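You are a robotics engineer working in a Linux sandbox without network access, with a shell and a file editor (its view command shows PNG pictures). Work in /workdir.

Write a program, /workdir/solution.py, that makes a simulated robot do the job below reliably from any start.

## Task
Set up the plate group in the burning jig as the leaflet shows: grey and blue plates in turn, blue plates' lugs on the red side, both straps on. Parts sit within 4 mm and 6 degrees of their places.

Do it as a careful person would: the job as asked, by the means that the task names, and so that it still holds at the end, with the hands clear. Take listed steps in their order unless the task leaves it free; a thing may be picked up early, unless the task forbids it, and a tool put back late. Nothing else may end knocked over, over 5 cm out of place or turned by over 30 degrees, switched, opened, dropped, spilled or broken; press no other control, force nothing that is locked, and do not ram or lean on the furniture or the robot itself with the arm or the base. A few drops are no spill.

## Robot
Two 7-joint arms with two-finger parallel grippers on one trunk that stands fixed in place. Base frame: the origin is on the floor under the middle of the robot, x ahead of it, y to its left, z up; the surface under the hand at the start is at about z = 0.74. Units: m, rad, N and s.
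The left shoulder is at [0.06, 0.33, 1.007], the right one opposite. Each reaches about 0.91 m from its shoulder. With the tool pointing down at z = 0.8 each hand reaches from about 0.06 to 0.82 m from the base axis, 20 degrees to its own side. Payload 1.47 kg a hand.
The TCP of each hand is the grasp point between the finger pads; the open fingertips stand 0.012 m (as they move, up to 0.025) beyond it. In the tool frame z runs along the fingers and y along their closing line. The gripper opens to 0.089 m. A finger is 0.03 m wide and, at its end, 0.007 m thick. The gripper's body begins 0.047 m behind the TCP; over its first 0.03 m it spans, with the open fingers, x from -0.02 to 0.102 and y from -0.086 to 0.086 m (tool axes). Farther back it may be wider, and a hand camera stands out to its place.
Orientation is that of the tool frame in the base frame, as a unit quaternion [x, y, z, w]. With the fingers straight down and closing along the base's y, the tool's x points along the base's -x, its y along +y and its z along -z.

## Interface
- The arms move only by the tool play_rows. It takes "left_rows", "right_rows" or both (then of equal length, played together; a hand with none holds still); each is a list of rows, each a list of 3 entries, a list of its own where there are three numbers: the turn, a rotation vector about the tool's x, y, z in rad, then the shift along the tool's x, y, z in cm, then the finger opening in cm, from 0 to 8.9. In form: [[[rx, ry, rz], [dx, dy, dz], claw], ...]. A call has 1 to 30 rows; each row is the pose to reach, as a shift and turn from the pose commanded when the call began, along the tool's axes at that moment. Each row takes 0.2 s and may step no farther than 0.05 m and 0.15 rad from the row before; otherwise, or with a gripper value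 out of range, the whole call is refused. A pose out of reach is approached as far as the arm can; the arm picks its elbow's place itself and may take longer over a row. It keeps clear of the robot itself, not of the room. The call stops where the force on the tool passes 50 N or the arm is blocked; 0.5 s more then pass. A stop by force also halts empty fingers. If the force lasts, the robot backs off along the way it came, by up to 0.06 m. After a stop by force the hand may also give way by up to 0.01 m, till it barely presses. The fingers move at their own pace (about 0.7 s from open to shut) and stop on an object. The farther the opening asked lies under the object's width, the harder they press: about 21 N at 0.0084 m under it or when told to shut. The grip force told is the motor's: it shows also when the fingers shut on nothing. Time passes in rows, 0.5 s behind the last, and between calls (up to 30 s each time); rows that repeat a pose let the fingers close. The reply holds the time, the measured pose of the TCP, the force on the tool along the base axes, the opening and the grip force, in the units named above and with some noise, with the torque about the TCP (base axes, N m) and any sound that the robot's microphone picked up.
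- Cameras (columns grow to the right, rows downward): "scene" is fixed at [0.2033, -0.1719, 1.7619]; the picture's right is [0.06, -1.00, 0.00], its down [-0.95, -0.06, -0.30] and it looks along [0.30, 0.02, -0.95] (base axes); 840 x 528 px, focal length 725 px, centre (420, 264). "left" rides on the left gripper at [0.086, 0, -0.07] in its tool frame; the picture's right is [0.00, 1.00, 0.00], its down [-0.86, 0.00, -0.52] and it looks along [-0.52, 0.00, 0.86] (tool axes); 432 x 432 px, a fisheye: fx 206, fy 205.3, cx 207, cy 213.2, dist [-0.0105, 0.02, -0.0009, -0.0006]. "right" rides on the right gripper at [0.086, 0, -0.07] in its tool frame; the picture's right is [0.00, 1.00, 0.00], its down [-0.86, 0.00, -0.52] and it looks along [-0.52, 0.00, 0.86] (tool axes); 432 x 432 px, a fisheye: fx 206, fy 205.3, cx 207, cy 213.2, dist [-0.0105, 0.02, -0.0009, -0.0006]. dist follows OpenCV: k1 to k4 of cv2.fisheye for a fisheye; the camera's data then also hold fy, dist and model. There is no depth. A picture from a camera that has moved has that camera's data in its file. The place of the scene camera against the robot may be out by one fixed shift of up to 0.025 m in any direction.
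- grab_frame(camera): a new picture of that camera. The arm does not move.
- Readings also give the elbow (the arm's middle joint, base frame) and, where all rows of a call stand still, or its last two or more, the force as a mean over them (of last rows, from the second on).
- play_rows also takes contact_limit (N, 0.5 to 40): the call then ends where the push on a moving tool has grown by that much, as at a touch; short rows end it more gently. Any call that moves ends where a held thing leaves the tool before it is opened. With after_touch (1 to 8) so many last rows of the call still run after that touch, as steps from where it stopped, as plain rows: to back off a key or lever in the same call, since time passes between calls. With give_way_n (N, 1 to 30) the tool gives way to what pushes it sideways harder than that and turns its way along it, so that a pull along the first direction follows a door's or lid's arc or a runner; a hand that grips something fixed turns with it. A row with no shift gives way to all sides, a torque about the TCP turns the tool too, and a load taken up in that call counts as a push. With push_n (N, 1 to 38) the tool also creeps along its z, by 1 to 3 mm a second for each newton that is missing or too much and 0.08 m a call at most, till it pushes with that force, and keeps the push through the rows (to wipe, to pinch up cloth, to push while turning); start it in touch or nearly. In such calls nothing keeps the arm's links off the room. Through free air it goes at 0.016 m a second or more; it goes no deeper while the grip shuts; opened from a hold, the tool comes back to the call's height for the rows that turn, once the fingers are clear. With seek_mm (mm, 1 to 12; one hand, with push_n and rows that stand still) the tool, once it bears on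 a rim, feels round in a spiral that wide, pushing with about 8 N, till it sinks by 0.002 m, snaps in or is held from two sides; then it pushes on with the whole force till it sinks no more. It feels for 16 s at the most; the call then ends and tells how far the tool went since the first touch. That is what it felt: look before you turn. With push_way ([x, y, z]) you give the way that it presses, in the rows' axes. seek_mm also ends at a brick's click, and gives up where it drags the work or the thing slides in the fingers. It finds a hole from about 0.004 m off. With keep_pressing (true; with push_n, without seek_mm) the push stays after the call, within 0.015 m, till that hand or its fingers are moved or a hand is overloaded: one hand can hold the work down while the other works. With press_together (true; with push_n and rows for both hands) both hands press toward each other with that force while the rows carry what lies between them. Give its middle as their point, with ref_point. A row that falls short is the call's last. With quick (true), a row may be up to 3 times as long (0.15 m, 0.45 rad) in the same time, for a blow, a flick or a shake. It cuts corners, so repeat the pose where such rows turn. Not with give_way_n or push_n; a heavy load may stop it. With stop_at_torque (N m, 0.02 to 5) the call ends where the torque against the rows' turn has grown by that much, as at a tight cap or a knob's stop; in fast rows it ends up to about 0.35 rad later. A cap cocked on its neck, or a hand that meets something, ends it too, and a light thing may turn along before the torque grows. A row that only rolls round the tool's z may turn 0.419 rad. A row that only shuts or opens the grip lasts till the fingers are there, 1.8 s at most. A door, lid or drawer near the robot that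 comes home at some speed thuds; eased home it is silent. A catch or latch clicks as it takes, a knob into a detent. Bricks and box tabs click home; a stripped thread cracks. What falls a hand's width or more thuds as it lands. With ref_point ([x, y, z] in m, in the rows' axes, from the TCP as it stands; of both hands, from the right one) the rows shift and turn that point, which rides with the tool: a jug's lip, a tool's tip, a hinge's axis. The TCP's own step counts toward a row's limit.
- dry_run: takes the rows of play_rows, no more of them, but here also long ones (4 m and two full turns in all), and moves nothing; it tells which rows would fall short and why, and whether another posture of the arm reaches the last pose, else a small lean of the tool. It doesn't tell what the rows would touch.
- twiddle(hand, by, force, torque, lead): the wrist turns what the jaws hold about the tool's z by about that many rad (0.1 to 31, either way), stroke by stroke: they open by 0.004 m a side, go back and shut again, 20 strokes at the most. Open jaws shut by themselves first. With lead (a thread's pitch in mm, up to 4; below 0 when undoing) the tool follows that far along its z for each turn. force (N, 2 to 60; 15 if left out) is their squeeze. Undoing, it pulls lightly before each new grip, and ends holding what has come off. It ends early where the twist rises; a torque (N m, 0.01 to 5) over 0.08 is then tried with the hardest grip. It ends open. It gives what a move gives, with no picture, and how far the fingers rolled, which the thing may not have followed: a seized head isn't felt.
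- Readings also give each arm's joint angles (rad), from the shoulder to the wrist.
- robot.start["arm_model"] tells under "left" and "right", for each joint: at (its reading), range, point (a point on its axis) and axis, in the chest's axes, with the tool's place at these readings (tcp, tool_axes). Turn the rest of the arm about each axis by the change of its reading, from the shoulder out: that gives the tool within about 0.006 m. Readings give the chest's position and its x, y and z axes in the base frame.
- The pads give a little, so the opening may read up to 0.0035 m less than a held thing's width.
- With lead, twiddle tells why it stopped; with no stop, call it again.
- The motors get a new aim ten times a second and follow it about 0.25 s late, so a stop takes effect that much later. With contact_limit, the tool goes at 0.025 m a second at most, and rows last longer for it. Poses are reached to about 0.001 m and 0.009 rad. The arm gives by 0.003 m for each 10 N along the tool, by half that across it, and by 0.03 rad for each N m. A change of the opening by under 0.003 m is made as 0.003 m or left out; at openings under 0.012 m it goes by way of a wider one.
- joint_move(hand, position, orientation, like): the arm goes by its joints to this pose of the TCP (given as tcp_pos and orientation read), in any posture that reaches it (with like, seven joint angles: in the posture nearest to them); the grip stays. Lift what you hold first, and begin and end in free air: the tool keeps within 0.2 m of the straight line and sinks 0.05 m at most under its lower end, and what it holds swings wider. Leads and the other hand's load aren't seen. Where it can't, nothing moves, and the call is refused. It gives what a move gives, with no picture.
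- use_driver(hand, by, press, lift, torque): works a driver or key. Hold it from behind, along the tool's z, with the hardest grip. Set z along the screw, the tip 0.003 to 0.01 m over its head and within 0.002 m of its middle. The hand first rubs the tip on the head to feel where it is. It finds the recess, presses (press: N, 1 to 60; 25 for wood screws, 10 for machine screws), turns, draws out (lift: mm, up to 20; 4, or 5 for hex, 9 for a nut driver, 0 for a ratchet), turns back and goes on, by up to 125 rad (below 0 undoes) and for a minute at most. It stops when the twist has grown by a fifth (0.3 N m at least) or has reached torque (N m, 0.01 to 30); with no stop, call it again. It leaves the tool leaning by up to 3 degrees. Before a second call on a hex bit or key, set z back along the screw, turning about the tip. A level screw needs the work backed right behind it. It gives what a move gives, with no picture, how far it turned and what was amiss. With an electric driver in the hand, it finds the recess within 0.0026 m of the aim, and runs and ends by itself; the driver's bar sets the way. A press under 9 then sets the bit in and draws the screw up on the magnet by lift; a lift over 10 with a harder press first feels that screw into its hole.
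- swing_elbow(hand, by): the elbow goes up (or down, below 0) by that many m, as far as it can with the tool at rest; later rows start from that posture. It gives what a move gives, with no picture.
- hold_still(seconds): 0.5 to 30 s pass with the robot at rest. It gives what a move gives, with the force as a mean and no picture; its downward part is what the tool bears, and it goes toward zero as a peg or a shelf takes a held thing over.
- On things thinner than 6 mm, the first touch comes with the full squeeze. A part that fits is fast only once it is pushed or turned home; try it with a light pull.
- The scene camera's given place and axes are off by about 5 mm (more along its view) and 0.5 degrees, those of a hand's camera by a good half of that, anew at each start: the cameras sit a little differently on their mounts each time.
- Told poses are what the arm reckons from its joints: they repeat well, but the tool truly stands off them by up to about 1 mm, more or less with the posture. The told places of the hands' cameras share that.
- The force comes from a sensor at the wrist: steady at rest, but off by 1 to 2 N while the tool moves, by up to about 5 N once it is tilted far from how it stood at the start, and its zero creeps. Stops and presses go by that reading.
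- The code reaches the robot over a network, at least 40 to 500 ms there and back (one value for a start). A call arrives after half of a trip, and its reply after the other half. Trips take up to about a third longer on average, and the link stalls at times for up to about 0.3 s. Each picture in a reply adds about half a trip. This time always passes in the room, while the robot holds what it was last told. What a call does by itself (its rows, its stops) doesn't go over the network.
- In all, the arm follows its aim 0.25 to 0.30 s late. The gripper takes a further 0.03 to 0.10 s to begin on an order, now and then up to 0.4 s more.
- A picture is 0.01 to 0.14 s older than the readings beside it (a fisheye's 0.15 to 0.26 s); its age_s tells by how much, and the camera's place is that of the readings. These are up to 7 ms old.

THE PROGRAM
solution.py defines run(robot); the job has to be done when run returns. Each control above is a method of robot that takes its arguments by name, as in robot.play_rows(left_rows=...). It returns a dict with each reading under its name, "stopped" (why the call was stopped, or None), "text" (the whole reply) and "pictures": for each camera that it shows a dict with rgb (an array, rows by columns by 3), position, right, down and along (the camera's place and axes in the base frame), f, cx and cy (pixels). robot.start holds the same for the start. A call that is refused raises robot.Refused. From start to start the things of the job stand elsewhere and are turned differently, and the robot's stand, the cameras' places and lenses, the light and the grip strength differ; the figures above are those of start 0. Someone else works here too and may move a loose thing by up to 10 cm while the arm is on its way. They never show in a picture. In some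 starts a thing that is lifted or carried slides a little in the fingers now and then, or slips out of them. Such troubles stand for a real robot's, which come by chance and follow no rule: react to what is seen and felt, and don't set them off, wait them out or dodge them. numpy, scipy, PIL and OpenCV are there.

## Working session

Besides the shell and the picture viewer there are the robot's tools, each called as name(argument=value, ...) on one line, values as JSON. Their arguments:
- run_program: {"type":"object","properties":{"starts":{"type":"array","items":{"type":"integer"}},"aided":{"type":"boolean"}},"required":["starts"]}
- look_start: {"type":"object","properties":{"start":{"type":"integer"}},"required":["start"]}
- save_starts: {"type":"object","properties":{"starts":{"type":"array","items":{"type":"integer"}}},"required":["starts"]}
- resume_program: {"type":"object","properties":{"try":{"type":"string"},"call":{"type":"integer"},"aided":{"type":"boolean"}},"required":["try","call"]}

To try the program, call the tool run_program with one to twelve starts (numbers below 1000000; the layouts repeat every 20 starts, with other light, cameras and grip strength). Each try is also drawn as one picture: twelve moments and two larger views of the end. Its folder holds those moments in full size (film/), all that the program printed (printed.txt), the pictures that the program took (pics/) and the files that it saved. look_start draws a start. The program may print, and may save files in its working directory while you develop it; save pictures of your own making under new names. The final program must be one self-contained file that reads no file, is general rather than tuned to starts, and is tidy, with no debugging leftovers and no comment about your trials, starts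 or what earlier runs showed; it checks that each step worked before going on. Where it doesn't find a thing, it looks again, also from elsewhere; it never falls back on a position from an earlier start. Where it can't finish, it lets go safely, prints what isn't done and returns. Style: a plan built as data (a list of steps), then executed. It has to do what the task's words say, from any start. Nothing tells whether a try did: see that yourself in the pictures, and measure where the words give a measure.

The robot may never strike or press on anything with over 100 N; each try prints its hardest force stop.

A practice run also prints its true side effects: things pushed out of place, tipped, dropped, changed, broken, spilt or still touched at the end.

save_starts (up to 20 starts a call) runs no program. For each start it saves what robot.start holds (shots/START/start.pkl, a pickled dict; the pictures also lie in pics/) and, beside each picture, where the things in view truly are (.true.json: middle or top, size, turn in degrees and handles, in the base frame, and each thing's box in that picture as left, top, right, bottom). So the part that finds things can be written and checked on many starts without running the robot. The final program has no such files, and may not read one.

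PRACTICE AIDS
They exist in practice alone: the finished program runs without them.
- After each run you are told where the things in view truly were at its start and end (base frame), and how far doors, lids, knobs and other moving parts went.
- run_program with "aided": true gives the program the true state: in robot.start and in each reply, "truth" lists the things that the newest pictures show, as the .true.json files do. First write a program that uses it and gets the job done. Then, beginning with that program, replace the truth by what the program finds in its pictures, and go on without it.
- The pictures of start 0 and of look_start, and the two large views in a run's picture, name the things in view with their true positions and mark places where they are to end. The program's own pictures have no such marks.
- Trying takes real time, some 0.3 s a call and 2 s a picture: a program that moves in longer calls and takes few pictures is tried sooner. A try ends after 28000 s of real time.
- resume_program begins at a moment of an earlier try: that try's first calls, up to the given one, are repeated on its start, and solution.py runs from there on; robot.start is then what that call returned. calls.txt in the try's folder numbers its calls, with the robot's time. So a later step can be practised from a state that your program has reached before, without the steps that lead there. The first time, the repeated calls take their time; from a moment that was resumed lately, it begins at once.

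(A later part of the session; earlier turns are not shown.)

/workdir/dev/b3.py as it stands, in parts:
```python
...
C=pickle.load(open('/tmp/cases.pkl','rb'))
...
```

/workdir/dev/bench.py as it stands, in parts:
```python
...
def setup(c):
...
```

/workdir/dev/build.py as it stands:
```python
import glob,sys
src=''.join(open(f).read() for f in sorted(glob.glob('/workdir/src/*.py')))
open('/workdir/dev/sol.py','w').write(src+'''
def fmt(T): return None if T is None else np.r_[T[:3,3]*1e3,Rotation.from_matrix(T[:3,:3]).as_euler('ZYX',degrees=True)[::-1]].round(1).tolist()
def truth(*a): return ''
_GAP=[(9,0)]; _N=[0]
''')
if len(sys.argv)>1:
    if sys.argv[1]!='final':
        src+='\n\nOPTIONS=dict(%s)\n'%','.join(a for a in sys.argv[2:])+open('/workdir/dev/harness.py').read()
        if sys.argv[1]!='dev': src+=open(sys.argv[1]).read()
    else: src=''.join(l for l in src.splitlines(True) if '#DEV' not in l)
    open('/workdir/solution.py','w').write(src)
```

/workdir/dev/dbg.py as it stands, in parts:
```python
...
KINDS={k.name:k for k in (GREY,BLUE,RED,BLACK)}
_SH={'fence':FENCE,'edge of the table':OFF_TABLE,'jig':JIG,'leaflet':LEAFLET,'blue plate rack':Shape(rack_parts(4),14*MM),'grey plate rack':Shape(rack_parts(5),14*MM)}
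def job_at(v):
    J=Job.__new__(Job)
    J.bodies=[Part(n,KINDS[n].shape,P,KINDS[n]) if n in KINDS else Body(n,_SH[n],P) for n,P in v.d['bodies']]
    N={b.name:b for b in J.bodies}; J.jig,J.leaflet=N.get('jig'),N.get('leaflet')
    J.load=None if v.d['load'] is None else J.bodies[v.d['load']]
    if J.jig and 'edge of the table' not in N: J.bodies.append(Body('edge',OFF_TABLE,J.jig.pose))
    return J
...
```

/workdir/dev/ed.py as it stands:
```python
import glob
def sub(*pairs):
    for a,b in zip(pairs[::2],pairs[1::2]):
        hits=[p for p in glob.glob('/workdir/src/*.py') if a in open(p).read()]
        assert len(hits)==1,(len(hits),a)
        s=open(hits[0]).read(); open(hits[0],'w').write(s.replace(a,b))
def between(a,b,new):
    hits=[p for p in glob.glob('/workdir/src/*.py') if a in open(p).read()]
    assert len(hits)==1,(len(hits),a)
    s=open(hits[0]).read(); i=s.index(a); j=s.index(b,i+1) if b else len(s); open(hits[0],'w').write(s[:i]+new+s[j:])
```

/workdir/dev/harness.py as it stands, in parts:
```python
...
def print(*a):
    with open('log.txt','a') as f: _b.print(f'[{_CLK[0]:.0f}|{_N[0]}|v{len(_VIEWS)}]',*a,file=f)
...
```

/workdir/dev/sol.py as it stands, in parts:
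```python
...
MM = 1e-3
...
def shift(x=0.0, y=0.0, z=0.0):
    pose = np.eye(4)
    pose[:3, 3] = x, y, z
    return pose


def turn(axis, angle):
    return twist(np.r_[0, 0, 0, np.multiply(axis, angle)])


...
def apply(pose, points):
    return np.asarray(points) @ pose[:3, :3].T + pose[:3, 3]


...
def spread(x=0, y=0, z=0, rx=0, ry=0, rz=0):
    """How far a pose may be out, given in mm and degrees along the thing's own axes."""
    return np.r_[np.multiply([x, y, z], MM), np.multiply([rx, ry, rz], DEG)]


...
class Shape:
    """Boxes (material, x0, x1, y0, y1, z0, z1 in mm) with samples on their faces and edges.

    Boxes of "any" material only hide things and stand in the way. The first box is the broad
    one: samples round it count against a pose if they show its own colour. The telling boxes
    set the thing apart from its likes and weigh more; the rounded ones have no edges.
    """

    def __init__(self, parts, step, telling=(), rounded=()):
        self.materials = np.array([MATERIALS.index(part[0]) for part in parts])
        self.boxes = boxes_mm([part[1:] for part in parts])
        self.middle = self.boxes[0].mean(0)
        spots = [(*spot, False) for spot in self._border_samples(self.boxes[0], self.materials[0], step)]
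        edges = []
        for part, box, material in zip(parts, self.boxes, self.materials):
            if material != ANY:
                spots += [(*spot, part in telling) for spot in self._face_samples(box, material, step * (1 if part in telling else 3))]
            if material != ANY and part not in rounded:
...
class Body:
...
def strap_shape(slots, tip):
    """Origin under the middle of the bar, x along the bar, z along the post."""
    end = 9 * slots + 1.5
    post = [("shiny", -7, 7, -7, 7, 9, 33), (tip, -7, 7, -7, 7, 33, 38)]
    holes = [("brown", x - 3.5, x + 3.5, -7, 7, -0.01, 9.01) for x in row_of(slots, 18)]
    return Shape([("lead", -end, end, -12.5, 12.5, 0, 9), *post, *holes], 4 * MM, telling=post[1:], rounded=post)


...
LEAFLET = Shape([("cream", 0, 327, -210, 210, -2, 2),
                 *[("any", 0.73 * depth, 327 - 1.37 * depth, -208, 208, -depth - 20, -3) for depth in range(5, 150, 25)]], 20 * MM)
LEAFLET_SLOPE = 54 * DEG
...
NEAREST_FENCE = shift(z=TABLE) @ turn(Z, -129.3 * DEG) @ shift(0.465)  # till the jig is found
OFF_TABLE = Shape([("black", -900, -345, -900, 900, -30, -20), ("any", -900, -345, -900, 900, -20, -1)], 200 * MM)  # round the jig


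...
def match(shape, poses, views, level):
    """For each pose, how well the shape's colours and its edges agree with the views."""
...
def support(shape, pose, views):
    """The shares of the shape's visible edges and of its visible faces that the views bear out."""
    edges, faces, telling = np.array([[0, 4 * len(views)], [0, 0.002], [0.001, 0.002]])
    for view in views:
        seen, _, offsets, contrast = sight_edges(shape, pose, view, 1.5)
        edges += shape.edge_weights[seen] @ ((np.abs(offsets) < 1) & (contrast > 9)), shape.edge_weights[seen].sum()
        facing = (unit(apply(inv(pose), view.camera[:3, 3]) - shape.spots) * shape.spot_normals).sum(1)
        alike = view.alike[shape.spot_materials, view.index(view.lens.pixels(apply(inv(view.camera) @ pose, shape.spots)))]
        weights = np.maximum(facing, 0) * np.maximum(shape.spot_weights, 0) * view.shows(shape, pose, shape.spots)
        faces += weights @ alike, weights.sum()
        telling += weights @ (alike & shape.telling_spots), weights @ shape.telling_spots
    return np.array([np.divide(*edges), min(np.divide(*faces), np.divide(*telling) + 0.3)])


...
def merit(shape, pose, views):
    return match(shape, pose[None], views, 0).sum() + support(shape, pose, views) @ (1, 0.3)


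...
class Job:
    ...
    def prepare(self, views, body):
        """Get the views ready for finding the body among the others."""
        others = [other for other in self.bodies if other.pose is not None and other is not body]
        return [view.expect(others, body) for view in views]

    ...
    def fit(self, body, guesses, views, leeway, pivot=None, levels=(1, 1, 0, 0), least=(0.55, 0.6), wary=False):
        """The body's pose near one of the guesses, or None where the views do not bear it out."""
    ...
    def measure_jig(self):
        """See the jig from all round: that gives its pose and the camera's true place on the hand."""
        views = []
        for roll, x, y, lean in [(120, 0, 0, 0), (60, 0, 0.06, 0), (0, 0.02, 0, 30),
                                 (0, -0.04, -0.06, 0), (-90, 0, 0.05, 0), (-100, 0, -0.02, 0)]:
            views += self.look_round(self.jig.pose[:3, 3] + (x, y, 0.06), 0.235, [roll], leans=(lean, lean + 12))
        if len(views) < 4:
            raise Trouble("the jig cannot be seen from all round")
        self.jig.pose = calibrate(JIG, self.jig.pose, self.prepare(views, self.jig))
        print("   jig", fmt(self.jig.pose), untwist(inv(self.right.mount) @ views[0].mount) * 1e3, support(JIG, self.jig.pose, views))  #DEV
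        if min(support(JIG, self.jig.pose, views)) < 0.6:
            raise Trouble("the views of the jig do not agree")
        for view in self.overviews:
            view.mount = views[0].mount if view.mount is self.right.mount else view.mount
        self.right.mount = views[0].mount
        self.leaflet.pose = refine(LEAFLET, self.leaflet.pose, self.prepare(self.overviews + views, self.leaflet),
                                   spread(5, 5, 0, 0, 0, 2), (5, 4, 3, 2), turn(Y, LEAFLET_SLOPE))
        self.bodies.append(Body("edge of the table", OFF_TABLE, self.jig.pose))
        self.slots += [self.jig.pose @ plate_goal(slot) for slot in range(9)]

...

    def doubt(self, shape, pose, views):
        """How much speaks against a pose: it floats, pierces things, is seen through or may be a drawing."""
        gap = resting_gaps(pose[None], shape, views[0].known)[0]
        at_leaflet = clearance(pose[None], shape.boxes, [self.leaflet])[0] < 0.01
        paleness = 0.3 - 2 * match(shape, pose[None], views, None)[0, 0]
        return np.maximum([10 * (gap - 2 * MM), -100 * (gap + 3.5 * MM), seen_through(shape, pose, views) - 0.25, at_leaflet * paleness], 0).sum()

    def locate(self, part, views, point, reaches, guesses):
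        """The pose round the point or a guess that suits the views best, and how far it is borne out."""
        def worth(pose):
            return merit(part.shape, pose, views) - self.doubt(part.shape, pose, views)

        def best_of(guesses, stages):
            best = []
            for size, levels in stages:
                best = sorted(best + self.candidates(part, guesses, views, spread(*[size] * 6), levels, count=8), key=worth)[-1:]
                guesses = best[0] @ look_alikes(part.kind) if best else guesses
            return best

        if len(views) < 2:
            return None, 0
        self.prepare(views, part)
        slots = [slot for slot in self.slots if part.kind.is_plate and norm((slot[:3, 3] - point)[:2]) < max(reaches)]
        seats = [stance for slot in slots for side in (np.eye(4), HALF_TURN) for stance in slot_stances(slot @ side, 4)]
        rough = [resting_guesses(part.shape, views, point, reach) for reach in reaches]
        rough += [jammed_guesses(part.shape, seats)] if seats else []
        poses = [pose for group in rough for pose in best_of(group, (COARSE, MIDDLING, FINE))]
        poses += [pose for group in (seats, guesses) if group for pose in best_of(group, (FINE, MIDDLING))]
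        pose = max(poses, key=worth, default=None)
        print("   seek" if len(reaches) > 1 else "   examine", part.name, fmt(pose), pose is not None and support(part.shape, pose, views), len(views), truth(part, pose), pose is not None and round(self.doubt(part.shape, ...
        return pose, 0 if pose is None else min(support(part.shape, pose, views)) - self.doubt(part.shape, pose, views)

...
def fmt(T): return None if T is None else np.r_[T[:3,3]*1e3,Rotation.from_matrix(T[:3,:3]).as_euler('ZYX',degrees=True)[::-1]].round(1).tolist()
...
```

```bash
cd /workdir && cat > /tmp/e1.py <<'EOF'
from ed import *
sub('''    set the thing apart from its likes and weigh more; the rounded ones have no edges.
    """

    def __init__(self, parts, step, telling=(), rounded=()):
''','''    set the thing apart from its likes and weigh more; where they may hide, it is no fault not
    to see them. The rounded boxes have no edges.
    """

    def __init__(self, parts, step, telling=(), may_hide=True, rounded=()):
        self.may_hide = may_hide
''','telling=post[1:], rounded=post','telling=post[1:], may_hide=False, rounded=post',
'[0, 0.002], [0.001, 0.002]]','[0, 0.002], [0.001 * shape.may_hide, 0.002]]',
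'''OFF_TABLE = Shape([("black", -900, -345, -900, 900, -30, -20), ("any", -900, -345, -900, 900, -20, -1)], 200 * MM)  # round the jig
''','''# In the jig's frame: what lies beyond the table's near edge, and the neighbour's workplace.
SURROUNDINGS = Shape([("black", -900, -345, -900, 900, -30, -20), ("any", -900, -345, -900, 900, -20, -1),
                      ("any", -100, 150, 635, 1300, 0, 70), ("any", 150, 400, 660, 1300, 0, 270)], 200 * MM)
''','Body("edge of the table", OFF_TABLE,','Body("surroundings", SURROUNDINGS,',
'''    def doubt(self, shape''','''    def follow_leaflet(self, views):
        """Take note if the views show that someone has moved the leaflet."""
        leaflet, offsets = self.leaflet, np.linspace(-0.1, 0.1, 11)
        guesses = [shift(x, y) @ leaflet.pose for x in offsets for y in offsets]
        pose = self.fit(leaflet, guesses, views, spread(10, 10, 0, 0, 0, 4), turn(Y, LEAFLET_SLOPE), (2, 2, 1, 1, 0, 0), (0.4, 0.7))
        if pose is not None and merit(LEAFLET, pose, views) > merit(LEAFLET, leaflet.pose, views) + 0.2:
            print("   LEAFLET moved", fmt(leaflet.pose), fmt(pose))  #DEV
            leaflet.pose = pose

    def doubt(self, shape''',
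'''        self.prepare(views, part)
        slots =''','''        self.follow_leaflet(views)
        self.prepare(views, part)
        slots =''')
EOF
/tmp/py /tmp/e1.py && python dev/build.py && sed -i "s/'edge of the table':OFF_TABLE/'edge of the table':SURROUNDINGS,'surroundings':SURROUNDINGS/; s/'edge of the table' not in N: J.bodies.append(Body('edge',OFF_TABLE/'edge of the table' not in N and 'surroundings' not in N: J.bodies.append(Body('edge',SURROUNDINGS/" dev/dbg.py && cat > dev/b5.py <<'EOF'
from b3 import *
def two(i):
    c=C[i]; J,part,V,a=setup(c)
    L=J.leaflet; o=np.linspace(-.1,.1,11); t=time.process_time()
    T=J.fit(L,[shift(x,y)@L.pose for x in o for y in o],V,spread(10,10,0,0,0,4),turn(Y,LEAFLET_SLOPE),(2,2,1,1,0,0),(0,0))
    if T is None: return np.r_[i,np.zeros(9)]
    return np.r_[i,merit(LEAFLET,T,V)-merit(LEAFLET,L.pose,V),(apply(T,LEAFLET.middle)-L.middle)[:2]*1e3,support(LEAFLET,T,V),support(LEAFLET,L.pose,V),np.diff(match(LEAFLET,np.array([L.pose,T]),V,0).sum(0)),time.process_time()-t]
import sol; sol.print=lambda *a:None
if __name__=='__main__':
    with mp.Pool(2) as p: S=np.array(p.map(two,[i for i,c in enumerate(C) if len(c['views'])>1 and c['run']>'022'],1))
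    np.save('/tmp/b5.npy',S)
    print(np.percentile(S,[0,5,50,95,100],axis=0))
    for s in S:
        if s[1]>.13 or C[int(s[0])]['run']=='026_start41': print(C[int(s[0])]['run'],C[int(s[0])]['idx'][0],s)
EOF
time /tmp/py dev/b5.py
```

```text
[[  88.     -0.28 -130.26 -102.69    0.      0.      0.      0.     -0.      0.  ]
 [ 116.65   -0.01  -75.97  -37.45    0.      0.      0.      0.      0.      0.  ]
 [ 374.5     0.11    2.76    2.82    0.63    0.8     0.5     0.8     0.01    0.63]
 [ 632.35    0.51   19.05   94.42    0.83    0.8     0.77    0.8     0.06    0.71]
 [ 661.      0.7   128.14  135.66    0.86    0.8     0.84    0.8     0.2     0.8 ]]
022_start30 44 [ 88.     0.4  -98.05 -59.98   0.16   0.8    0.     0.     0.01   0.61]
022_start31 24 [90.    0.16  8.11  1.38  0.69  0.8   0.56  0.8   0.03  0.67]
022_start31 34 [93.    0.23  3.46 10.06  0.84  0.8   0.67  0.8   0.06  0.69]
022_start31 42 [95.    0.18  3.61  9.92  0.82  0.8   0.68  0.8   0.04  0.69]
022_start31 54 [97.    0.33  2.88 12.84  0.75  0.8   0.44  0.8   0.03  0.67]
022_start31 65 [99.    0.19  4.92  4.17  0.82  0.8   0.66  0.8   0.03  0.67]
022_start31 74 [101.     0.14   3.72  10.04   0.8    0.8    0.72   0.8    0.05   0.69]
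022_start31 98 [108.     0.24  -2.35  11.86   0.82   0.8    0.61   0.8    0.03   0.74]
022_start31 104 [110.     0.18  -2.61  10.46   0.7    0.8    0.54   0.8    0.02   0.74]
022_start31 110 [112.     0.19  -2.71  11.58   0.78   0.8    0.61   0.8    0.03   0.74]
022_start31 119 [115.     0.16  -2.24  11.37   0.7    0.8    0.55   0.8    0.01   0.73]
022_start31 122 [116.     0.16  -2.34  11.38   0.68   0.8    0.53   0.8    0.01   0.73]
022_start32 41 [117.     0.16  -1.13   2.61   0.54   0.8    0.39   0.8    0.02   0.64]
022_start35 40 [119.     0.57   5.77 -16.15   0.63   0.8    0.09   0.78   0.02   0.68]
022_start35 43 [ 120.      0.22 -129.02  -98.95    0.21    0.      0.      0.      0.01    0.63]
022_start35 49 [121.     0.6    2.26 -15.96   0.68   0.8    0.11   0.78   0.02   0.69]
022_start35 58 [123.     0.64   2.41 -13.54   0.67   0.8    0.05   0.78   0.02   0.68]
022_start35 67 [125.     0.6    0.81 -20.46   0.74   0.8    0.15   0.8    0.02   0.69]
022_start35 76 [127.     0.66   2.52  -8.53   0.69   0.8    0.06   0.78   0.02   0.67]
022_start35 85 [129.     0.61   1.88 -18.6    0.64   0.8    0.06   0.78   0.02   0.67]
022_start35 88 [ 130.      0.28 -129.91 -101.34    0.27    0.      0.      0.      0.01    0.66]
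022_start35 94 [131.     0.52   2.27 -13.79   0.67   0.8    0.17   0.8    0.02   0.66]
022_start35 103 [133.     0.55   7.24 -28.06   0.59   0.8    0.06   0.8    0.02   0.66]
022_start35 106 [ 134.      0.18 -123.67   78.19    0.16    0.03    0.      0.      0.01    0.64]
022_start35 112 [135.     0.6    8.17 -24.3    0.59   0.8    0.03   0.78   0.02   0.66]
022_start35 115 [ 136.      0.19 -114.52  -15.95    0.17    0.03    0.      0.      0.01    0.64]
022_start38 48 [ 140.      0.24 -109.07  -38.47    0.24    0.      0.      0.      0.      0.64]
022_start38 74 [ 146.      0.17 -107.59  -34.91    0.17    0.      0.      0.      0.01    0.63]
022_start38 83 [148.     0.14  -4.36  -1.75   0.54   0.08   0.4    0.08   0.01   0.69]
022_start38 110 [ 154.      0.14 -107.14  -35.58    0.13    0.      0.      0.      0.01    0.65]
022_start40 37 [156.     0.53 -40.08  93.85   0.31   0.75   0.     0.     0.     0.68]
022_start40 46 [158.     0.57 -81.02  37.37   0.35   0.64   0.     0.     0.02   0.63]
022_start40 61 [160.     0.4  -30.6   79.73   0.19   0.66   0.     0.     0.01   0.66]
022_start40 70 [ 162.      0.49 -119.62   84.77    0.24    0.74    0.      0.      0.02    0.65]
022_start40 79 [164.     0.52 -57.85  28.75   0.26   0.8    0.     0.     0.01   0.67]
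022_start40 88 [166.     0.36  34.02 111.43   0.12   0.76   0.     0.     0.01   0.66]
022_start40 103 [170.     0.43 -89.84  39.5    0.22   0.64   0.     0.     0.02   0.63]
022_start40 112 [172.     0.44 -98.04  -5.14   0.19   0.8    0.     0.     0.01   0.64]
022_start40 121 [174.     0.41  20.76  98.72   0.17   0.76   0.     0.     0.01   0.6 ]
022_start40 127 [175.     0.2    5.1    4.4    0.8    0.8    0.64   0.8    0.04   0.64]
022_start40 130 [176.     0.4  -14.83  96.88   0.27   0.43   0.     0.     0.     0.62]
022_start43 27 [177.     0.17   4.25  -2.93   0.76   0.8    0.64   0.8    0.04   0.72]
022_start43 33 [179.     0.35   5.57   3.75   0.67   0.8    0.33   0.8    0.02   0.69]
022_start43 49 [181.     0.23   6.64   6.44   0.81   0.8    0.61   0.8    0.02   0.7 ]
022_start43 57 [183.     0.24   4.55   0.48   0.78   0.8    0.55   0.8    0.01   0.69]
022_start43 66 [185.     0.26   1.16   3.75   0.78   0.8    0.54   0.8    0.02   0.66]
022_start43 75 [187.     0.25   0.92   2.6    0.76   0.8    0.52   0.8    0.01   0.67]
022_start43 91 [189.     0.28   5.37   2.94   0.78   0.8    0.51   0.8    0.01   0.68]
022_start43 98 [191.     0.2    5.5    0.32   0.79   0.8    0.6    0.8    0.02   0.67]
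022_start43 123 [197.     0.22   4.72  -0.69   0.76   0.8    0.57   0.8    0.02   0.66]
022_start43 133 [199.     0.17   5.61   0.63   0.77   0.8    0.61   0.8    0.01   0.67]
022_start43 136 [200.     0.43 -12.42   5.17   0.18   0.8    0.     0.     0.01   0.65]
022_start43 142 [201.     0.21   0.93   3.48   0.79   0.8    0.62   0.8    0.03   0.66]
022_start43 149 [203.     0.22   5.78   0.85   0.79   0.8    0.6    0.8    0.03   0.65]
022_start43 158 [205.     0.24   1.25   3.2    0.8    0.8    0.58   0.8    0.02   0.64]
022_start43 161 [206.     0.42 -87.97 -14.16   0.22   0.65   0.     0.     0.01   0.65]
022_start45 27 [207.     0.19  -1.77   6.47   0.81   0.8    0.64   0.8    0.02   0.67]
022_start45 86 [220.     0.24 -10.08   3.37   0.37   0.8    0.14   0.8    0.01   0.64]
022_start45 98 [222.     0.3  -10.     5.98   0.52   0.8    0.34   0.8    0.12   0.67]
022_start45 110 [225.     0.26  -5.53   4.9    0.43   0.79   0.17   0.8    0.01   0.62]
022_start45 123 [228.     0.25 -74.94  83.66   0.24   0.     0.     0.     0.01   0.63]
023_start31 15 [229.     0.34   1.42  13.82   0.77   0.8    0.49   0.8    0.06   0.65]
023_start31 21 [231.     0.57   2.83   8.82   0.81   0.8    0.29   0.8    0.05   0.64]
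023_start31 28 [233.     0.35   4.96   2.53   0.85   0.8    0.56   0.8    0.06   0.65]
023_start31 39 [235.     0.37   4.85   2.33   0.86   0.8    0.54   0.8    0.05   0.65]
023_start31 51 [237.     0.19   1.28  13.95   0.7    0.8    0.57   0.8    0.06   0.64]
023_start31 63 [239.     0.14   4.27   2.14   0.65   0.8    0.53   0.8    0.02   0.62]
023_start31 71 [241.     0.37   1.     6.21   0.77   0.8    0.44   0.8    0.04   0.61]
023_start31 84 [243.     0.2    1.67  14.86   0.68   0.8    0.51   0.8    0.03   0.65]
023_start31 87 [244.     0.26 -73.18  23.06   0.15   0.8    0.14   0.     0.01   0.62]
023_start31 96 [245.     0.39   8.44  -2.15   0.68   0.8    0.3    0.8    0.02   0.62]
023_start31 99 [246.     0.18  -8.98 -21.92   0.33   0.8    0.38   0.08   0.01   0.61]
023_start31 110 [247.     0.48   9.18   7.78   0.71   0.8    0.25   0.8    0.02   0.6 ]
023_start31 128 [250.     0.47   7.73   2.15   0.68   0.8    0.24   0.8    0.02   0.61]
023_start31 137 [252.     0.22  -0.01 -11.06   0.59   0.8    0.38   0.8    0.     0.63]
023_start35 15 [253.     0.51   6.98  -0.21   0.82   0.8    0.33   0.8    0.03   0.63]
023_start35 18 [254.     0.42   4.09  11.58   0.53   0.8    0.11   0.8    0.01   0.64]
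023_start35 22 [255.     0.35 -10.49 129.5    0.17   0.8    0.08   0.     0.02   0.61]
023_start35 27 [256.     0.7    5.76 -83.71   0.71   0.8    0.03   0.8    0.02   0.61]
023_start35 38 [258.     0.56   7.76  -8.34   0.71   0.8    0.17   0.8    0.02   0.64]
023_start35 45 [260.     0.63  10.35  18.9    0.37   0.8    0.     0.     0.02   0.65]
023_start35 54 [261.     0.53   7.92   0.1    0.84   0.8    0.35   0.8    0.04   0.62]
023_start35 61 [263.     0.34   6.31  -0.01   0.81   0.8    0.5    0.8    0.04   0.63]
023_start35 72 [265.     0.2    3.29 -79.54   0.76   0.8    0.59   0.8    0.04   0.63]
023_start35 75 [266.     0.33   5.65  -1.29   0.73   0.8    0.44   0.8    0.04   0.69]
023_start35 88 [267.     0.56   8.45  -8.65   0.75   0.8    0.21   0.8    0.02   0.64]
023_start35 91 [268.     0.31   2.14  25.41   0.37   0.8    0.29   0.05   0.01   0.67]
023_start35 102 [269.     0.42   8.11   3.17   0.66   0.8    0.26   0.8    0.01   0.62]
023_start35 105 [270.     0.19  12.37  29.72   0.68   0.8    0.53   0.8    0.03   0.66]
023_start35 108 [271.     0.39  10.69  97.33   0.73   0.8    0.36   0.8    0.03   0.63]
023_start35 111 [272.     0.58  -5.12  11.1    0.33   0.8    0.     0.     0.01   0.63]
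023_start35 124 [274.     0.47   6.84   5.03   0.74   0.8    0.29   0.8    0.02   0.6 ]
023_start35 127 [275.     0.16  -0.52 -40.27   0.32   0.8    0.4    0.02   0.01   0.59]
023_start35 137 [ 277.      0.2  -122.34   55.25    0.18    0.04    0.      0.      0.01    0.63]
023_start40 38 [284.     0.21  -1.77   5.79   0.76   0.8    0.56   0.8    0.01   0.63]
023_start40 48 [287.     0.56 -66.21 -19.45   0.32   0.8    0.     0.     0.01   0.61]
023_start40 56 [289.     0.15 -88.51  12.53   0.13   0.04   0.     0.     0.01   0.58]
023_start40 64 [290.     0.3    4.67   2.31   0.75   0.8    0.48   0.8    0.02   0.6 ]
023_start40 67 [291.     0.22   1.33  -8.16   0.68   0.8    0.47   0.8    0.01   0.69]
023_start40 87 [296.     0.43 -19.66  87.21   0.34   0.5    0.07   0.     0.01   0.6 ]
023_start40 111 [301.     0.22   3.47  33.34   0.5    0.8    0.54   0.     0.02   0.63]
023_start40 152 [309.     0.44 -39.89  93.57   0.3    0.43   0.     0.     0.01   0.58]
023_start40 166 [310.     0.14  -5.62   6.82   0.45   0.8    0.34   0.8    0.02   0.54]
023_start40 179 [313.     0.25   1.06   4.92   0.45   0.8    0.23   0.8    0.02   0.57]
023_start40 183 [314.     0.57 -88.81  83.97   0.32   0.8    0.     0.     0.02   0.54]
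023_start40 190 [ 316.      0.38 -103.45   74.63    0.13    0.8     0.      0.      0.01    0.53]
023_start43 15 [317.     0.26   1.69 -14.23   0.75   0.8    0.54   0.8    0.05   0.6 ]
023_start43 26 [319.     0.23   0.68   2.36   0.8    0.8    0.6    0.8    0.03   0.62]
023_start43 29 [320.     0.22   9.18   2.26   0.63   0.8    0.43   0.8    0.01   0.65]
023_start43 52 [324.     0.39   0.75 -90.78   0.14   0.8    0.     0.     0.01   0.58]
023_start43 57 [325.     0.25   0.65   1.16   0.75   0.8    0.53   0.8    0.02   0.63]
023_start43 68 [327.     0.25   0.98   1.92   0.8    0.8    0.56   0.8    0.01   0.62]
023_start43 71 [328.     0.32 -19.36  -3.59   0.08   0.8    0.     0.     0.01   0.56]
023_start43 78 [330.     0.28   0.07   2.61   0.74   0.8    0.49   0.8    0.03   0.65]
023_start43 81 [331.     0.27 -84.56 -14.56   0.21   0.63   0.13   0.     0.01   0.6 ]
023_start43 105 [335.     0.29   3.58   5.45   0.6    0.8    0.33   0.8    0.01   0.65]
023_start43 122 [340.     0.21   3.27  -9.64   0.68   0.8    0.5    0.8    0.03   0.6 ]
023_start43 133 [342.     0.15   5.7    1.33   0.58   0.8    0.44   0.8    0.01   0.62]
023_start43 147 [344.     0.24 -34.7   13.61   0.45   0.79   0.24   0.8    0.04   0.58]
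023_start43 151 [345.     0.23  -1.16  -2.78   0.68   0.8    0.47   0.8    0.01   0.63]
023_start43 154 [346.     0.27  -1.55  -3.02   0.44   0.8    0.23   0.8    0.05   0.69]
023_start43 160 [348.     0.35  -2.35  -0.83   0.57   0.8    0.28   0.8    0.05   0.66]
023_start43 163 [349.     0.17   6.94  50.79   0.52   0.8    0.36   0.8    0.     0.57]
023_start43 166 [350.     0.21  11.29  45.64   0.47   0.8    0.32   0.64   0.01   0.62]
023_start43 193 [357.     0.29  -0.2    1.12   0.77   0.8    0.5    0.8    0.02   0.66]
024_start32 86 [376.     0.2   -1.39  11.     0.67   0.8    0.49   0.8    0.02   0.66]
024_start35 19 [377.     0.59   6.71 -11.41   0.85   0.8    0.27   0.8    0.02   0.61]
024_start35 28 [379.     0.49   5.74   0.25   0.8    0.8    0.33   0.8    0.02   0.61]
024_start35 37 [381.     0.62   7.41  -0.77   0.82   0.8    0.23   0.8    0.03   0.6 ]
024_start35 50 [383.     0.46   5.54   6.64   0.77   0.8    0.33   0.8    0.02   0.59]
024_start35 53 [384.     0.16  16.23   7.6    0.52   0.8    0.37   0.8    0.01   0.63]
024_start35 61 [385.     0.7    6.36 -38.15   0.69   0.8    0.02   0.73   0.02   0.63]
024_start35 70 [387.     0.29   7.22   3.49   0.62   0.8    0.35   0.8    0.02   0.62]
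024_start35 73 [388.     0.39  15.91 -12.84   0.14   0.8    0.     0.     0.01   0.63]
024_start35 77 [389.     0.26   8.03  11.52   0.68   0.8    0.45   0.8    0.02   0.6 ]
024_start35 80 [390.     0.32  19.43  75.37   0.08   0.8    0.     0.     0.01   0.59]
024_start35 84 [391.     0.4    3.35   9.85   0.68   0.8    0.3    0.8    0.01   0.6 ]
024_start35 87 [ 392.      0.32   18.11 -102.69    0.08    0.8     0.      0.      0.      0.61]
024_start35 91 [393.     0.56   4.73  -5.07   0.78   0.8    0.22   0.8    0.01   0.63]
024_start35 99 [395.     0.48   1.67  -8.36   0.76   0.8    0.3    0.73   0.     0.61]
024_start35 108 [397.     0.56   7.05   5.71   0.75   0.8    0.21   0.8    0.01   0.6 ]
024_start35 111 [398.     0.14   6.87   5.62   0.4    0.08   0.28   0.04   0.01   0.67]
024_start35 115 [399.     0.41   4.92   2.84   0.77   0.8    0.37   0.8    0.01   0.61]
024_start35 122 [401.     0.33   5.29   6.25   0.71   0.8    0.39   0.8    0.01   0.62]
024_start35 129 [403.     0.48   5.52   2.45   0.76   0.8    0.29   0.8    0.01   0.6 ]
024_start35 132 [404.     0.14 -13.82  12.8    0.24   0.8    0.33   0.04   0.01   0.65]
024_start38 25 [407.     0.16   3.61 -12.23   0.81   0.8    0.68   0.8    0.03   0.6 ]
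024_start38 28 [408.     0.45  29.21 108.76   0.2    0.8    0.     0.     0.01   0.62]
024_start38 34 [410.     0.24  -6.03  47.82   0.14   0.8    0.14   0.05   0.01   0.59]
024_start38 40 [411.     0.26   2.59   0.26   0.86   0.8    0.6    0.8    0.     0.67]
025_start32 87 [442.     0.22   5.27   5.54   0.68   0.8    0.47   0.8    0.01   0.6 ]
025_start32 95 [444.     0.16   4.73   3.94   0.83   0.8    0.7    0.8    0.03   0.62]
025_start35 19 [448.     0.41   7.95  -0.19   0.82   0.8    0.43   0.8    0.02   0.55]
025_start35 22 [ 449.      0.14 -116.85   78.71    0.11    0.03    0.      0.      0.02    0.57]
025_start35 28 [450.     0.41   7.05   0.64   0.8    0.8    0.42   0.8    0.03   0.54]
025_start35 37 [452.     0.38   9.77  -0.25   0.83   0.8    0.49   0.8    0.04   0.6 ]
025_start35 40 [453.     0.26 -26.59  20.12   0.25   0.02   0.     0.     0.01   0.6 ]
025_start35 50 [454.     0.53   6.05   6.15   0.76   0.8    0.24   0.8    0.01   0.6 ]
025_start35 53 [455.     0.14  28.6   11.59   0.4    0.8    0.26   0.8    0.     0.65]
025_start35 59 [456.     0.37   6.06   2.49   0.62   0.8    0.25   0.8    0.01   0.62]
025_start35 62 [457.     0.5   13.99  18.13   0.25   0.8    0.     0.     0.01   0.63]
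025_start35 67 [458.     0.27  10.2   36.9    0.5    0.8    0.23   0.8   -0.     0.64]
025_start35 70 [459.     0.39   7.42  -0.19   0.84   0.8    0.47   0.8    0.02   0.64]
025_start35 79 [461.     0.38   6.36  -4.59   0.75   0.8    0.36   0.8    0.     0.61]
025_start35 104 [465.     0.29  -8.81 -41.41   0.22   0.8    0.17   0.     0.     0.56]
025_start35 109 [466.     0.51   7.08   6.69   0.75   0.8    0.25   0.8    0.01   0.64]
025_start35 117 [468.     0.36   8.33   0.02   0.82   0.8    0.49   0.8    0.03   0.65]
025_start35 123 [470.     0.43   7.27   7.01   0.78   0.8    0.4    0.8    0.04   0.66]
025_start35 135 [473.     0.4    6.27 -12.95   0.79   0.8    0.42   0.8    0.03   0.67]
025_start38 34 [479.     0.13   2.81   0.04   0.85   0.8    0.72   0.8    0.01   0.65]
025_start38 102 [498.     0.3   -1.59  -3.24   0.75   0.8    0.49   0.8    0.04   0.67]
025_start38 113 [501.     0.24 -77.88  13.55   0.22   0.03   0.     0.     0.01   0.59]
025_start38 119 [502.     0.35   3.4   -0.52   0.79   0.8    0.46   0.8    0.03   0.66]
025_start38 122 [503.     0.18   4.46  41.1    0.76   0.8    0.64   0.8    0.05   0.67]
025_start38 125 [504.     0.25   3.47  -6.96   0.81   0.8    0.57   0.8    0.01   0.64]
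025_start38 133 [506.     0.28   6.33  34.69   0.57   0.8    0.32   0.8    0.03   0.65]
025_start38 139 [507.     0.19   3.11  -2.42   0.83   0.8    0.66   0.8    0.01   0.65]
025_start38 142 [508.     0.36   5.63   6.29   0.65   0.8    0.3    0.8    0.01   0.69]
025_start38 145 [509.     0.15   2.46  -7.01   0.86   0.8    0.73   0.8    0.02   0.65]
025_start38 148 [510.     0.19   5.49   6.4    0.65   0.8    0.47   0.8    0.01   0.68]
025_start38 154 [512.     0.26   5.64   6.49   0.65   0.8    0.4    0.8    0.01   0.68]
025_start38 160 [514.     0.35   6.32  -0.04   0.6    0.8    0.27   0.8    0.02   0.66]
025_start38 166 [516.     0.37   6.74   6.89   0.66   0.8    0.3    0.8    0.02   0.63]
025_start38 172 [518.     0.24   5.82  -0.74   0.6    0.8    0.37   0.8    0.01   0.65]
026_start41 15 [519.     0.09  -1.47   4.24   0.68   0.8    0.62   0.8    0.03   0.68]
026_start41 18 [520.     0.01  -1.34  12.02   0.61   0.8    0.63   0.8    0.04   0.68]
026_start41 21 [521.     0.18  -1.18  10.45   0.68   0.8    0.52   0.8    0.02   0.69]
026_start41 24 [522.     0.3   59.05   9.56   0.39   0.8    0.17   0.74   0.06   0.65]
026_start41 27 [523.     0.38  23.   -95.83   0.57   0.8    0.26   0.66   0.03   0.64]
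026_start41 30 [524.     0.4    4.76 -38.89   0.62   0.8    0.26   0.8    0.05   0.68]
026_start41 34 [525.     0.41  -0.85 -32.11   0.62   0.12   0.08   0.59   0.01   0.64]
026_start41 42 [526.     0.35   9.21 -48.08   0.78   0.8    0.47   0.8    0.05   0.61]
026_start41 45 [527.     0.37   3.88 -32.04   0.76   0.8    0.42   0.8    0.02   0.68]
026_start41 48 [528.     0.32   2.6  -36.42   0.78   0.8    0.58   0.8    0.12   0.61]
026_start41 51 [529.     0.1  -26.88  74.86   0.69   0.8    0.66   0.67   0.03   0.64]
026_start41 63 [530.     0.49  -1.81 -36.21   0.62   0.8    0.28   0.8    0.15   0.67]
026_start41 66 [531.     0.57  -1.36 -33.75   0.71   0.8    0.33   0.8    0.2    0.7 ]
026_start41 76 [532.     0.46  -0.6  -34.69   0.6    0.8    0.26   0.8    0.13   0.65]
026_start41 79 [533.     0.14  10.18  -1.57   0.25   0.8    0.11   0.8    0.     0.61]
026_start41 86 [534.     0.44  23.43 -96.09   0.62   0.8    0.27   0.56   0.02   0.63]
026_start41 89 [535.     0.35 -27.02 -15.24   0.2    0.8    0.09   0.     0.01   0.65]
026_start41 94 [536.     0.11 -42.57 116.62   0.5    0.51   0.31   0.8    0.     0.63]
026_start41 110 [537.     0.41  -1.96 -37.44   0.73   0.8    0.38   0.8    0.05   0.63]
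026_start41 114 [538.     0.44  -1.47 -32.91   0.64   0.8    0.31   0.76   0.11   0.65]
026_start41 117 [539.     0.3  109.07 -37.47   0.37   0.76   0.1    0.68   0.01   0.64]
026_start41 123 [540.     0.19  67.41  23.5    0.19   0.8    0.11   0.42  -0.     0.58]
026_start41 127 [541.     0.41  21.6  -91.65   0.57   0.8    0.25   0.58   0.03   0.66]
026_start41 130 [542.     0.45 128.14 -36.25   0.45   0.8    0.05   0.68   0.01   0.63]
026_start42 15 [543.     0.26   4.17   2.75   0.73   0.8    0.51   0.8    0.04   0.68]
026_start42 18 [ 544.      0.42 -130.26   50.99    0.17    0.8     0.      0.      0.02    0.57]
026_start42 42 [547.     0.33   7.55   3.15   0.73   0.8    0.44   0.8    0.04   0.61]
026_start42 45 [548.     0.55   7.89 -15.02   0.71   0.8    0.19   0.8    0.04   0.7 ]
026_start42 53 [549.     0.29   7.06   5.08   0.7    0.8    0.44   0.8    0.03   0.61]
026_start42 59 [551.     0.17   5.69  -1.36   0.66   0.8    0.52   0.8    0.03   0.64]
026_start42 73 [553.     0.41   7.55   3.84   0.74   0.8    0.36   0.8    0.03   0.62]
026_start42 79 [555.     0.27   6.46   3.89   0.76   0.8    0.51   0.8    0.02   0.64]
026_start42 95 [557.     0.31  -0.4    1.54   0.54   0.8    0.26   0.8    0.03   0.64]
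026_start42 99 [558.     0.21  -0.29  -6.14   0.55   0.8    0.37   0.8    0.03   0.61]
026_start42 102 [559.     0.17   2.03   2.43   0.47   0.8    0.32   0.8    0.02   0.63]
026_start42 105 [560.     0.22   0.57   1.63   0.6    0.8    0.42   0.8    0.04   0.6 ]
026_start42 108 [561.     0.31   1.49   8.42   0.53   0.8    0.25   0.8    0.03   0.61]
026_start42 146 [563.     0.21   2.55   1.48   0.44   0.8    0.29   0.8    0.06   0.64]
026_start42 149 [564.     0.43  -0.96  -3.09   0.56   0.8    0.2    0.79   0.06   0.42]
026_start42 151 [565.     0.26   1.4   -7.85   0.67   0.8    0.42   0.8    0.02   0.61]
026_start42 157 [567.     0.2    1.     3.12   0.65   0.8    0.45   0.8    0.01   0.66]
026_start44 49 [573.     0.14  -1.62 -10.03   0.49   0.8    0.36   0.8    0.02   0.62]
026_start44 75 [580.     0.26 -97.21  20.23   0.24   0.     0.     0.     0.01   0.62]
026_start44 200 [589.     0.26   3.28   6.63   0.75   0.8    0.55   0.8    0.05   0.66]
026_start44 203 [590.     0.17   5.67  -7.86   0.73   0.8    0.6    0.8    0.04   0.64]
026_start44 212 [593.     0.2    2.29  -7.84   0.63   0.8    0.48   0.8    0.05   0.67]
026_start44 215 [594.     0.38   4.03  -5.84   0.77   0.8    0.44   0.8    0.05   0.66]
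026_start44 221 [596.     0.23   5.52  -6.18   0.73   0.8    0.57   0.8    0.06   0.68]
026_start44 227 [598.     0.2    4.94  -6.33   0.8    0.8    0.66   0.8    0.06   0.66]
026_start44 269 [606.     0.16  16.8    9.52   0.75   0.8    0.61   0.8    0.02   0.72]
026_start44 275 [607.     0.32   8.38 -10.28   0.46   0.8    0.15   0.8    0.01   0.62]
026_start46 18 [609.     0.34 -15.43   6.13   0.52   0.8    0.44   0.     0.02   0.64]
026_start46 24 [611.     0.43 -87.83  83.17   0.18   0.8    0.     0.     0.01   0.6 ]
026_start46 31 [613.     0.17   8.77  12.88   0.66   0.8    0.53   0.8    0.04   0.63]
026_start46 68 [622.     0.17  -2.27   6.98   0.79   0.8    0.65   0.8    0.03   0.66]
026_start46 75 [624.     0.14   2.84   9.22   0.73   0.8    0.63   0.8    0.05   0.64]
026_start46 78 [625.     0.15   2.3    9.08   0.84   0.8    0.75   0.8    0.07   0.65]
026_start46 131 [627.     0.23   5.46   5.01   0.55   0.8    0.43   0.8    0.1    0.67]
026_start46 134 [628.     0.24   7.28  -7.26   0.54   0.8    0.36   0.8    0.06   0.68]
026_start46 137 [629.     0.26   3.68  14.36   0.56   0.8    0.41   0.8    0.11   0.64]
026_start46 140 [630.     0.2    3.81   5.18   0.55   0.8    0.42   0.8    0.08   0.68]
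026_start46 143 [631.     0.25   7.57   9.4    0.75   0.8    0.58   0.8    0.07   0.72]
026_start46 146 [632.     0.35   6.42  12.62   0.71   0.8    0.44   0.8    0.08   0.72]
026_start46 153 [633.     0.22   7.06   9.57   0.78   0.8    0.63   0.8    0.07   0.69]
026_start46 159 [635.     0.19  -5.4   11.02   0.25   0.77   0.06   0.8    0.01   0.56]
026_start46 170 [637.     0.35   6.28   9.75   0.84   0.8    0.53   0.8    0.05   0.65]
026_start46 173 [638.     0.44 -14.33 121.28   0.5    0.8    0.08   0.8    0.02   0.7 ]
026_start46 184 [640.     0.22  43.29 -84.33   0.2    0.05   0.     0.     0.01   0.56]
026_start46 187 [641.     0.48 -13.74 107.03   0.62   0.8    0.15   0.8    0.02   0.61]
026_start46 190 [642.     0.17 -19.29 110.05   0.57   0.8    0.43   0.8    0.02   0.62]
026_start46 200 [644.     0.28   5.56  10.53   0.81   0.8    0.53   0.8    0.01   0.67]
026_start46 203 [645.     0.19 -10.52 101.17   0.68   0.8    0.53   0.8    0.03   0.69]
026_start46 217 [646.     0.32   9.    11.77   0.77   0.8    0.51   0.8    0.06   0.67]
026_start46 220 [647.     0.5   27.24 -26.55   0.67   0.8    0.2    0.8    0.03   0.65]
026_start46 227 [648.     0.49   1.12 -10.07   0.52   0.8    0.04   0.8    0.01   0.6 ]
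026_start46 238 [651.     0.35  12.69  11.64   0.84   0.8    0.55   0.8    0.06   0.6 ]
026_start46 241 [652.     0.14  34.82 -55.71   0.33   0.8    0.2    0.8    0.01   0.59]
026_start46 245 [653.     0.43  11.36  12.22   0.84   0.8    0.47   0.8    0.05   0.63]
026_start46 248 [654.     0.16 -23.32  97.15   0.37   0.8    0.22   0.8    0.01   0.62]
026_start46 252 [655.     0.47  13.1    4.68   0.84   0.8    0.43   0.8    0.06   0.66]
026_start46 259 [657.     0.3   14.92  11.42   0.52   0.8    0.23   0.8    0.01   0.66]
026_start46 265 [658.     0.19   9.43  -8.27   0.44   0.8    0.26   0.8    0.01   0.57]
026_start46 269 [ 659.      0.39 -103.07  112.77    0.14    0.8     0.      0.      0.01    0.59]
026_start46 273 [660.     0.4    9.58  10.72   0.74   0.8    0.4    0.8    0.06   0.61]
026_start46 276 [ 661.      0.25 -101.62   88.58    0.24    0.03    0.      0.      0.01    0.56]
real	4m14.185s
user	8m9.088s
sys	0m9.967s
```

```bash
cd /workdir; ls; wc -l src/*.py; ls runs | tail -15; cat dev/sum.sh
```

```text
dev
pics
runs
shots
solution.py
src
start0
  157 src/10_geometry.py
  171 src/20_shapes.py
  307 src/30_vision.py
  269 src/40_arm.py
  184 src/50_parts.py
  562 src/60_job.py
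 1650 total
025_start38
026_start41
026_start42
026_start44
026_start46
027_start100
027_start101
027_start102
027_start103
027_start104
027_start105
027_start106
027_start107
027_start108
027_start109
#!/bin/bash
for f in /workdir/runs/$1_start*; do echo == $(basename $f) $(grep -c " take " $f/log.txt) takes; grep -E "Trying|HEARD|Letting|Stopped|CRASH|elbow|DROP|STOP|dragged" $f/log.txt | grep -v "held thing left" | cut -d']' -f2- | sed -e 's/DROP \([a-z]* [a-z]*\).*/DROP \1/' -e 's/np.float64//' -e 's/dragged.*/dragged/'| cut -c1-110 | sort | uniq -c; done
```

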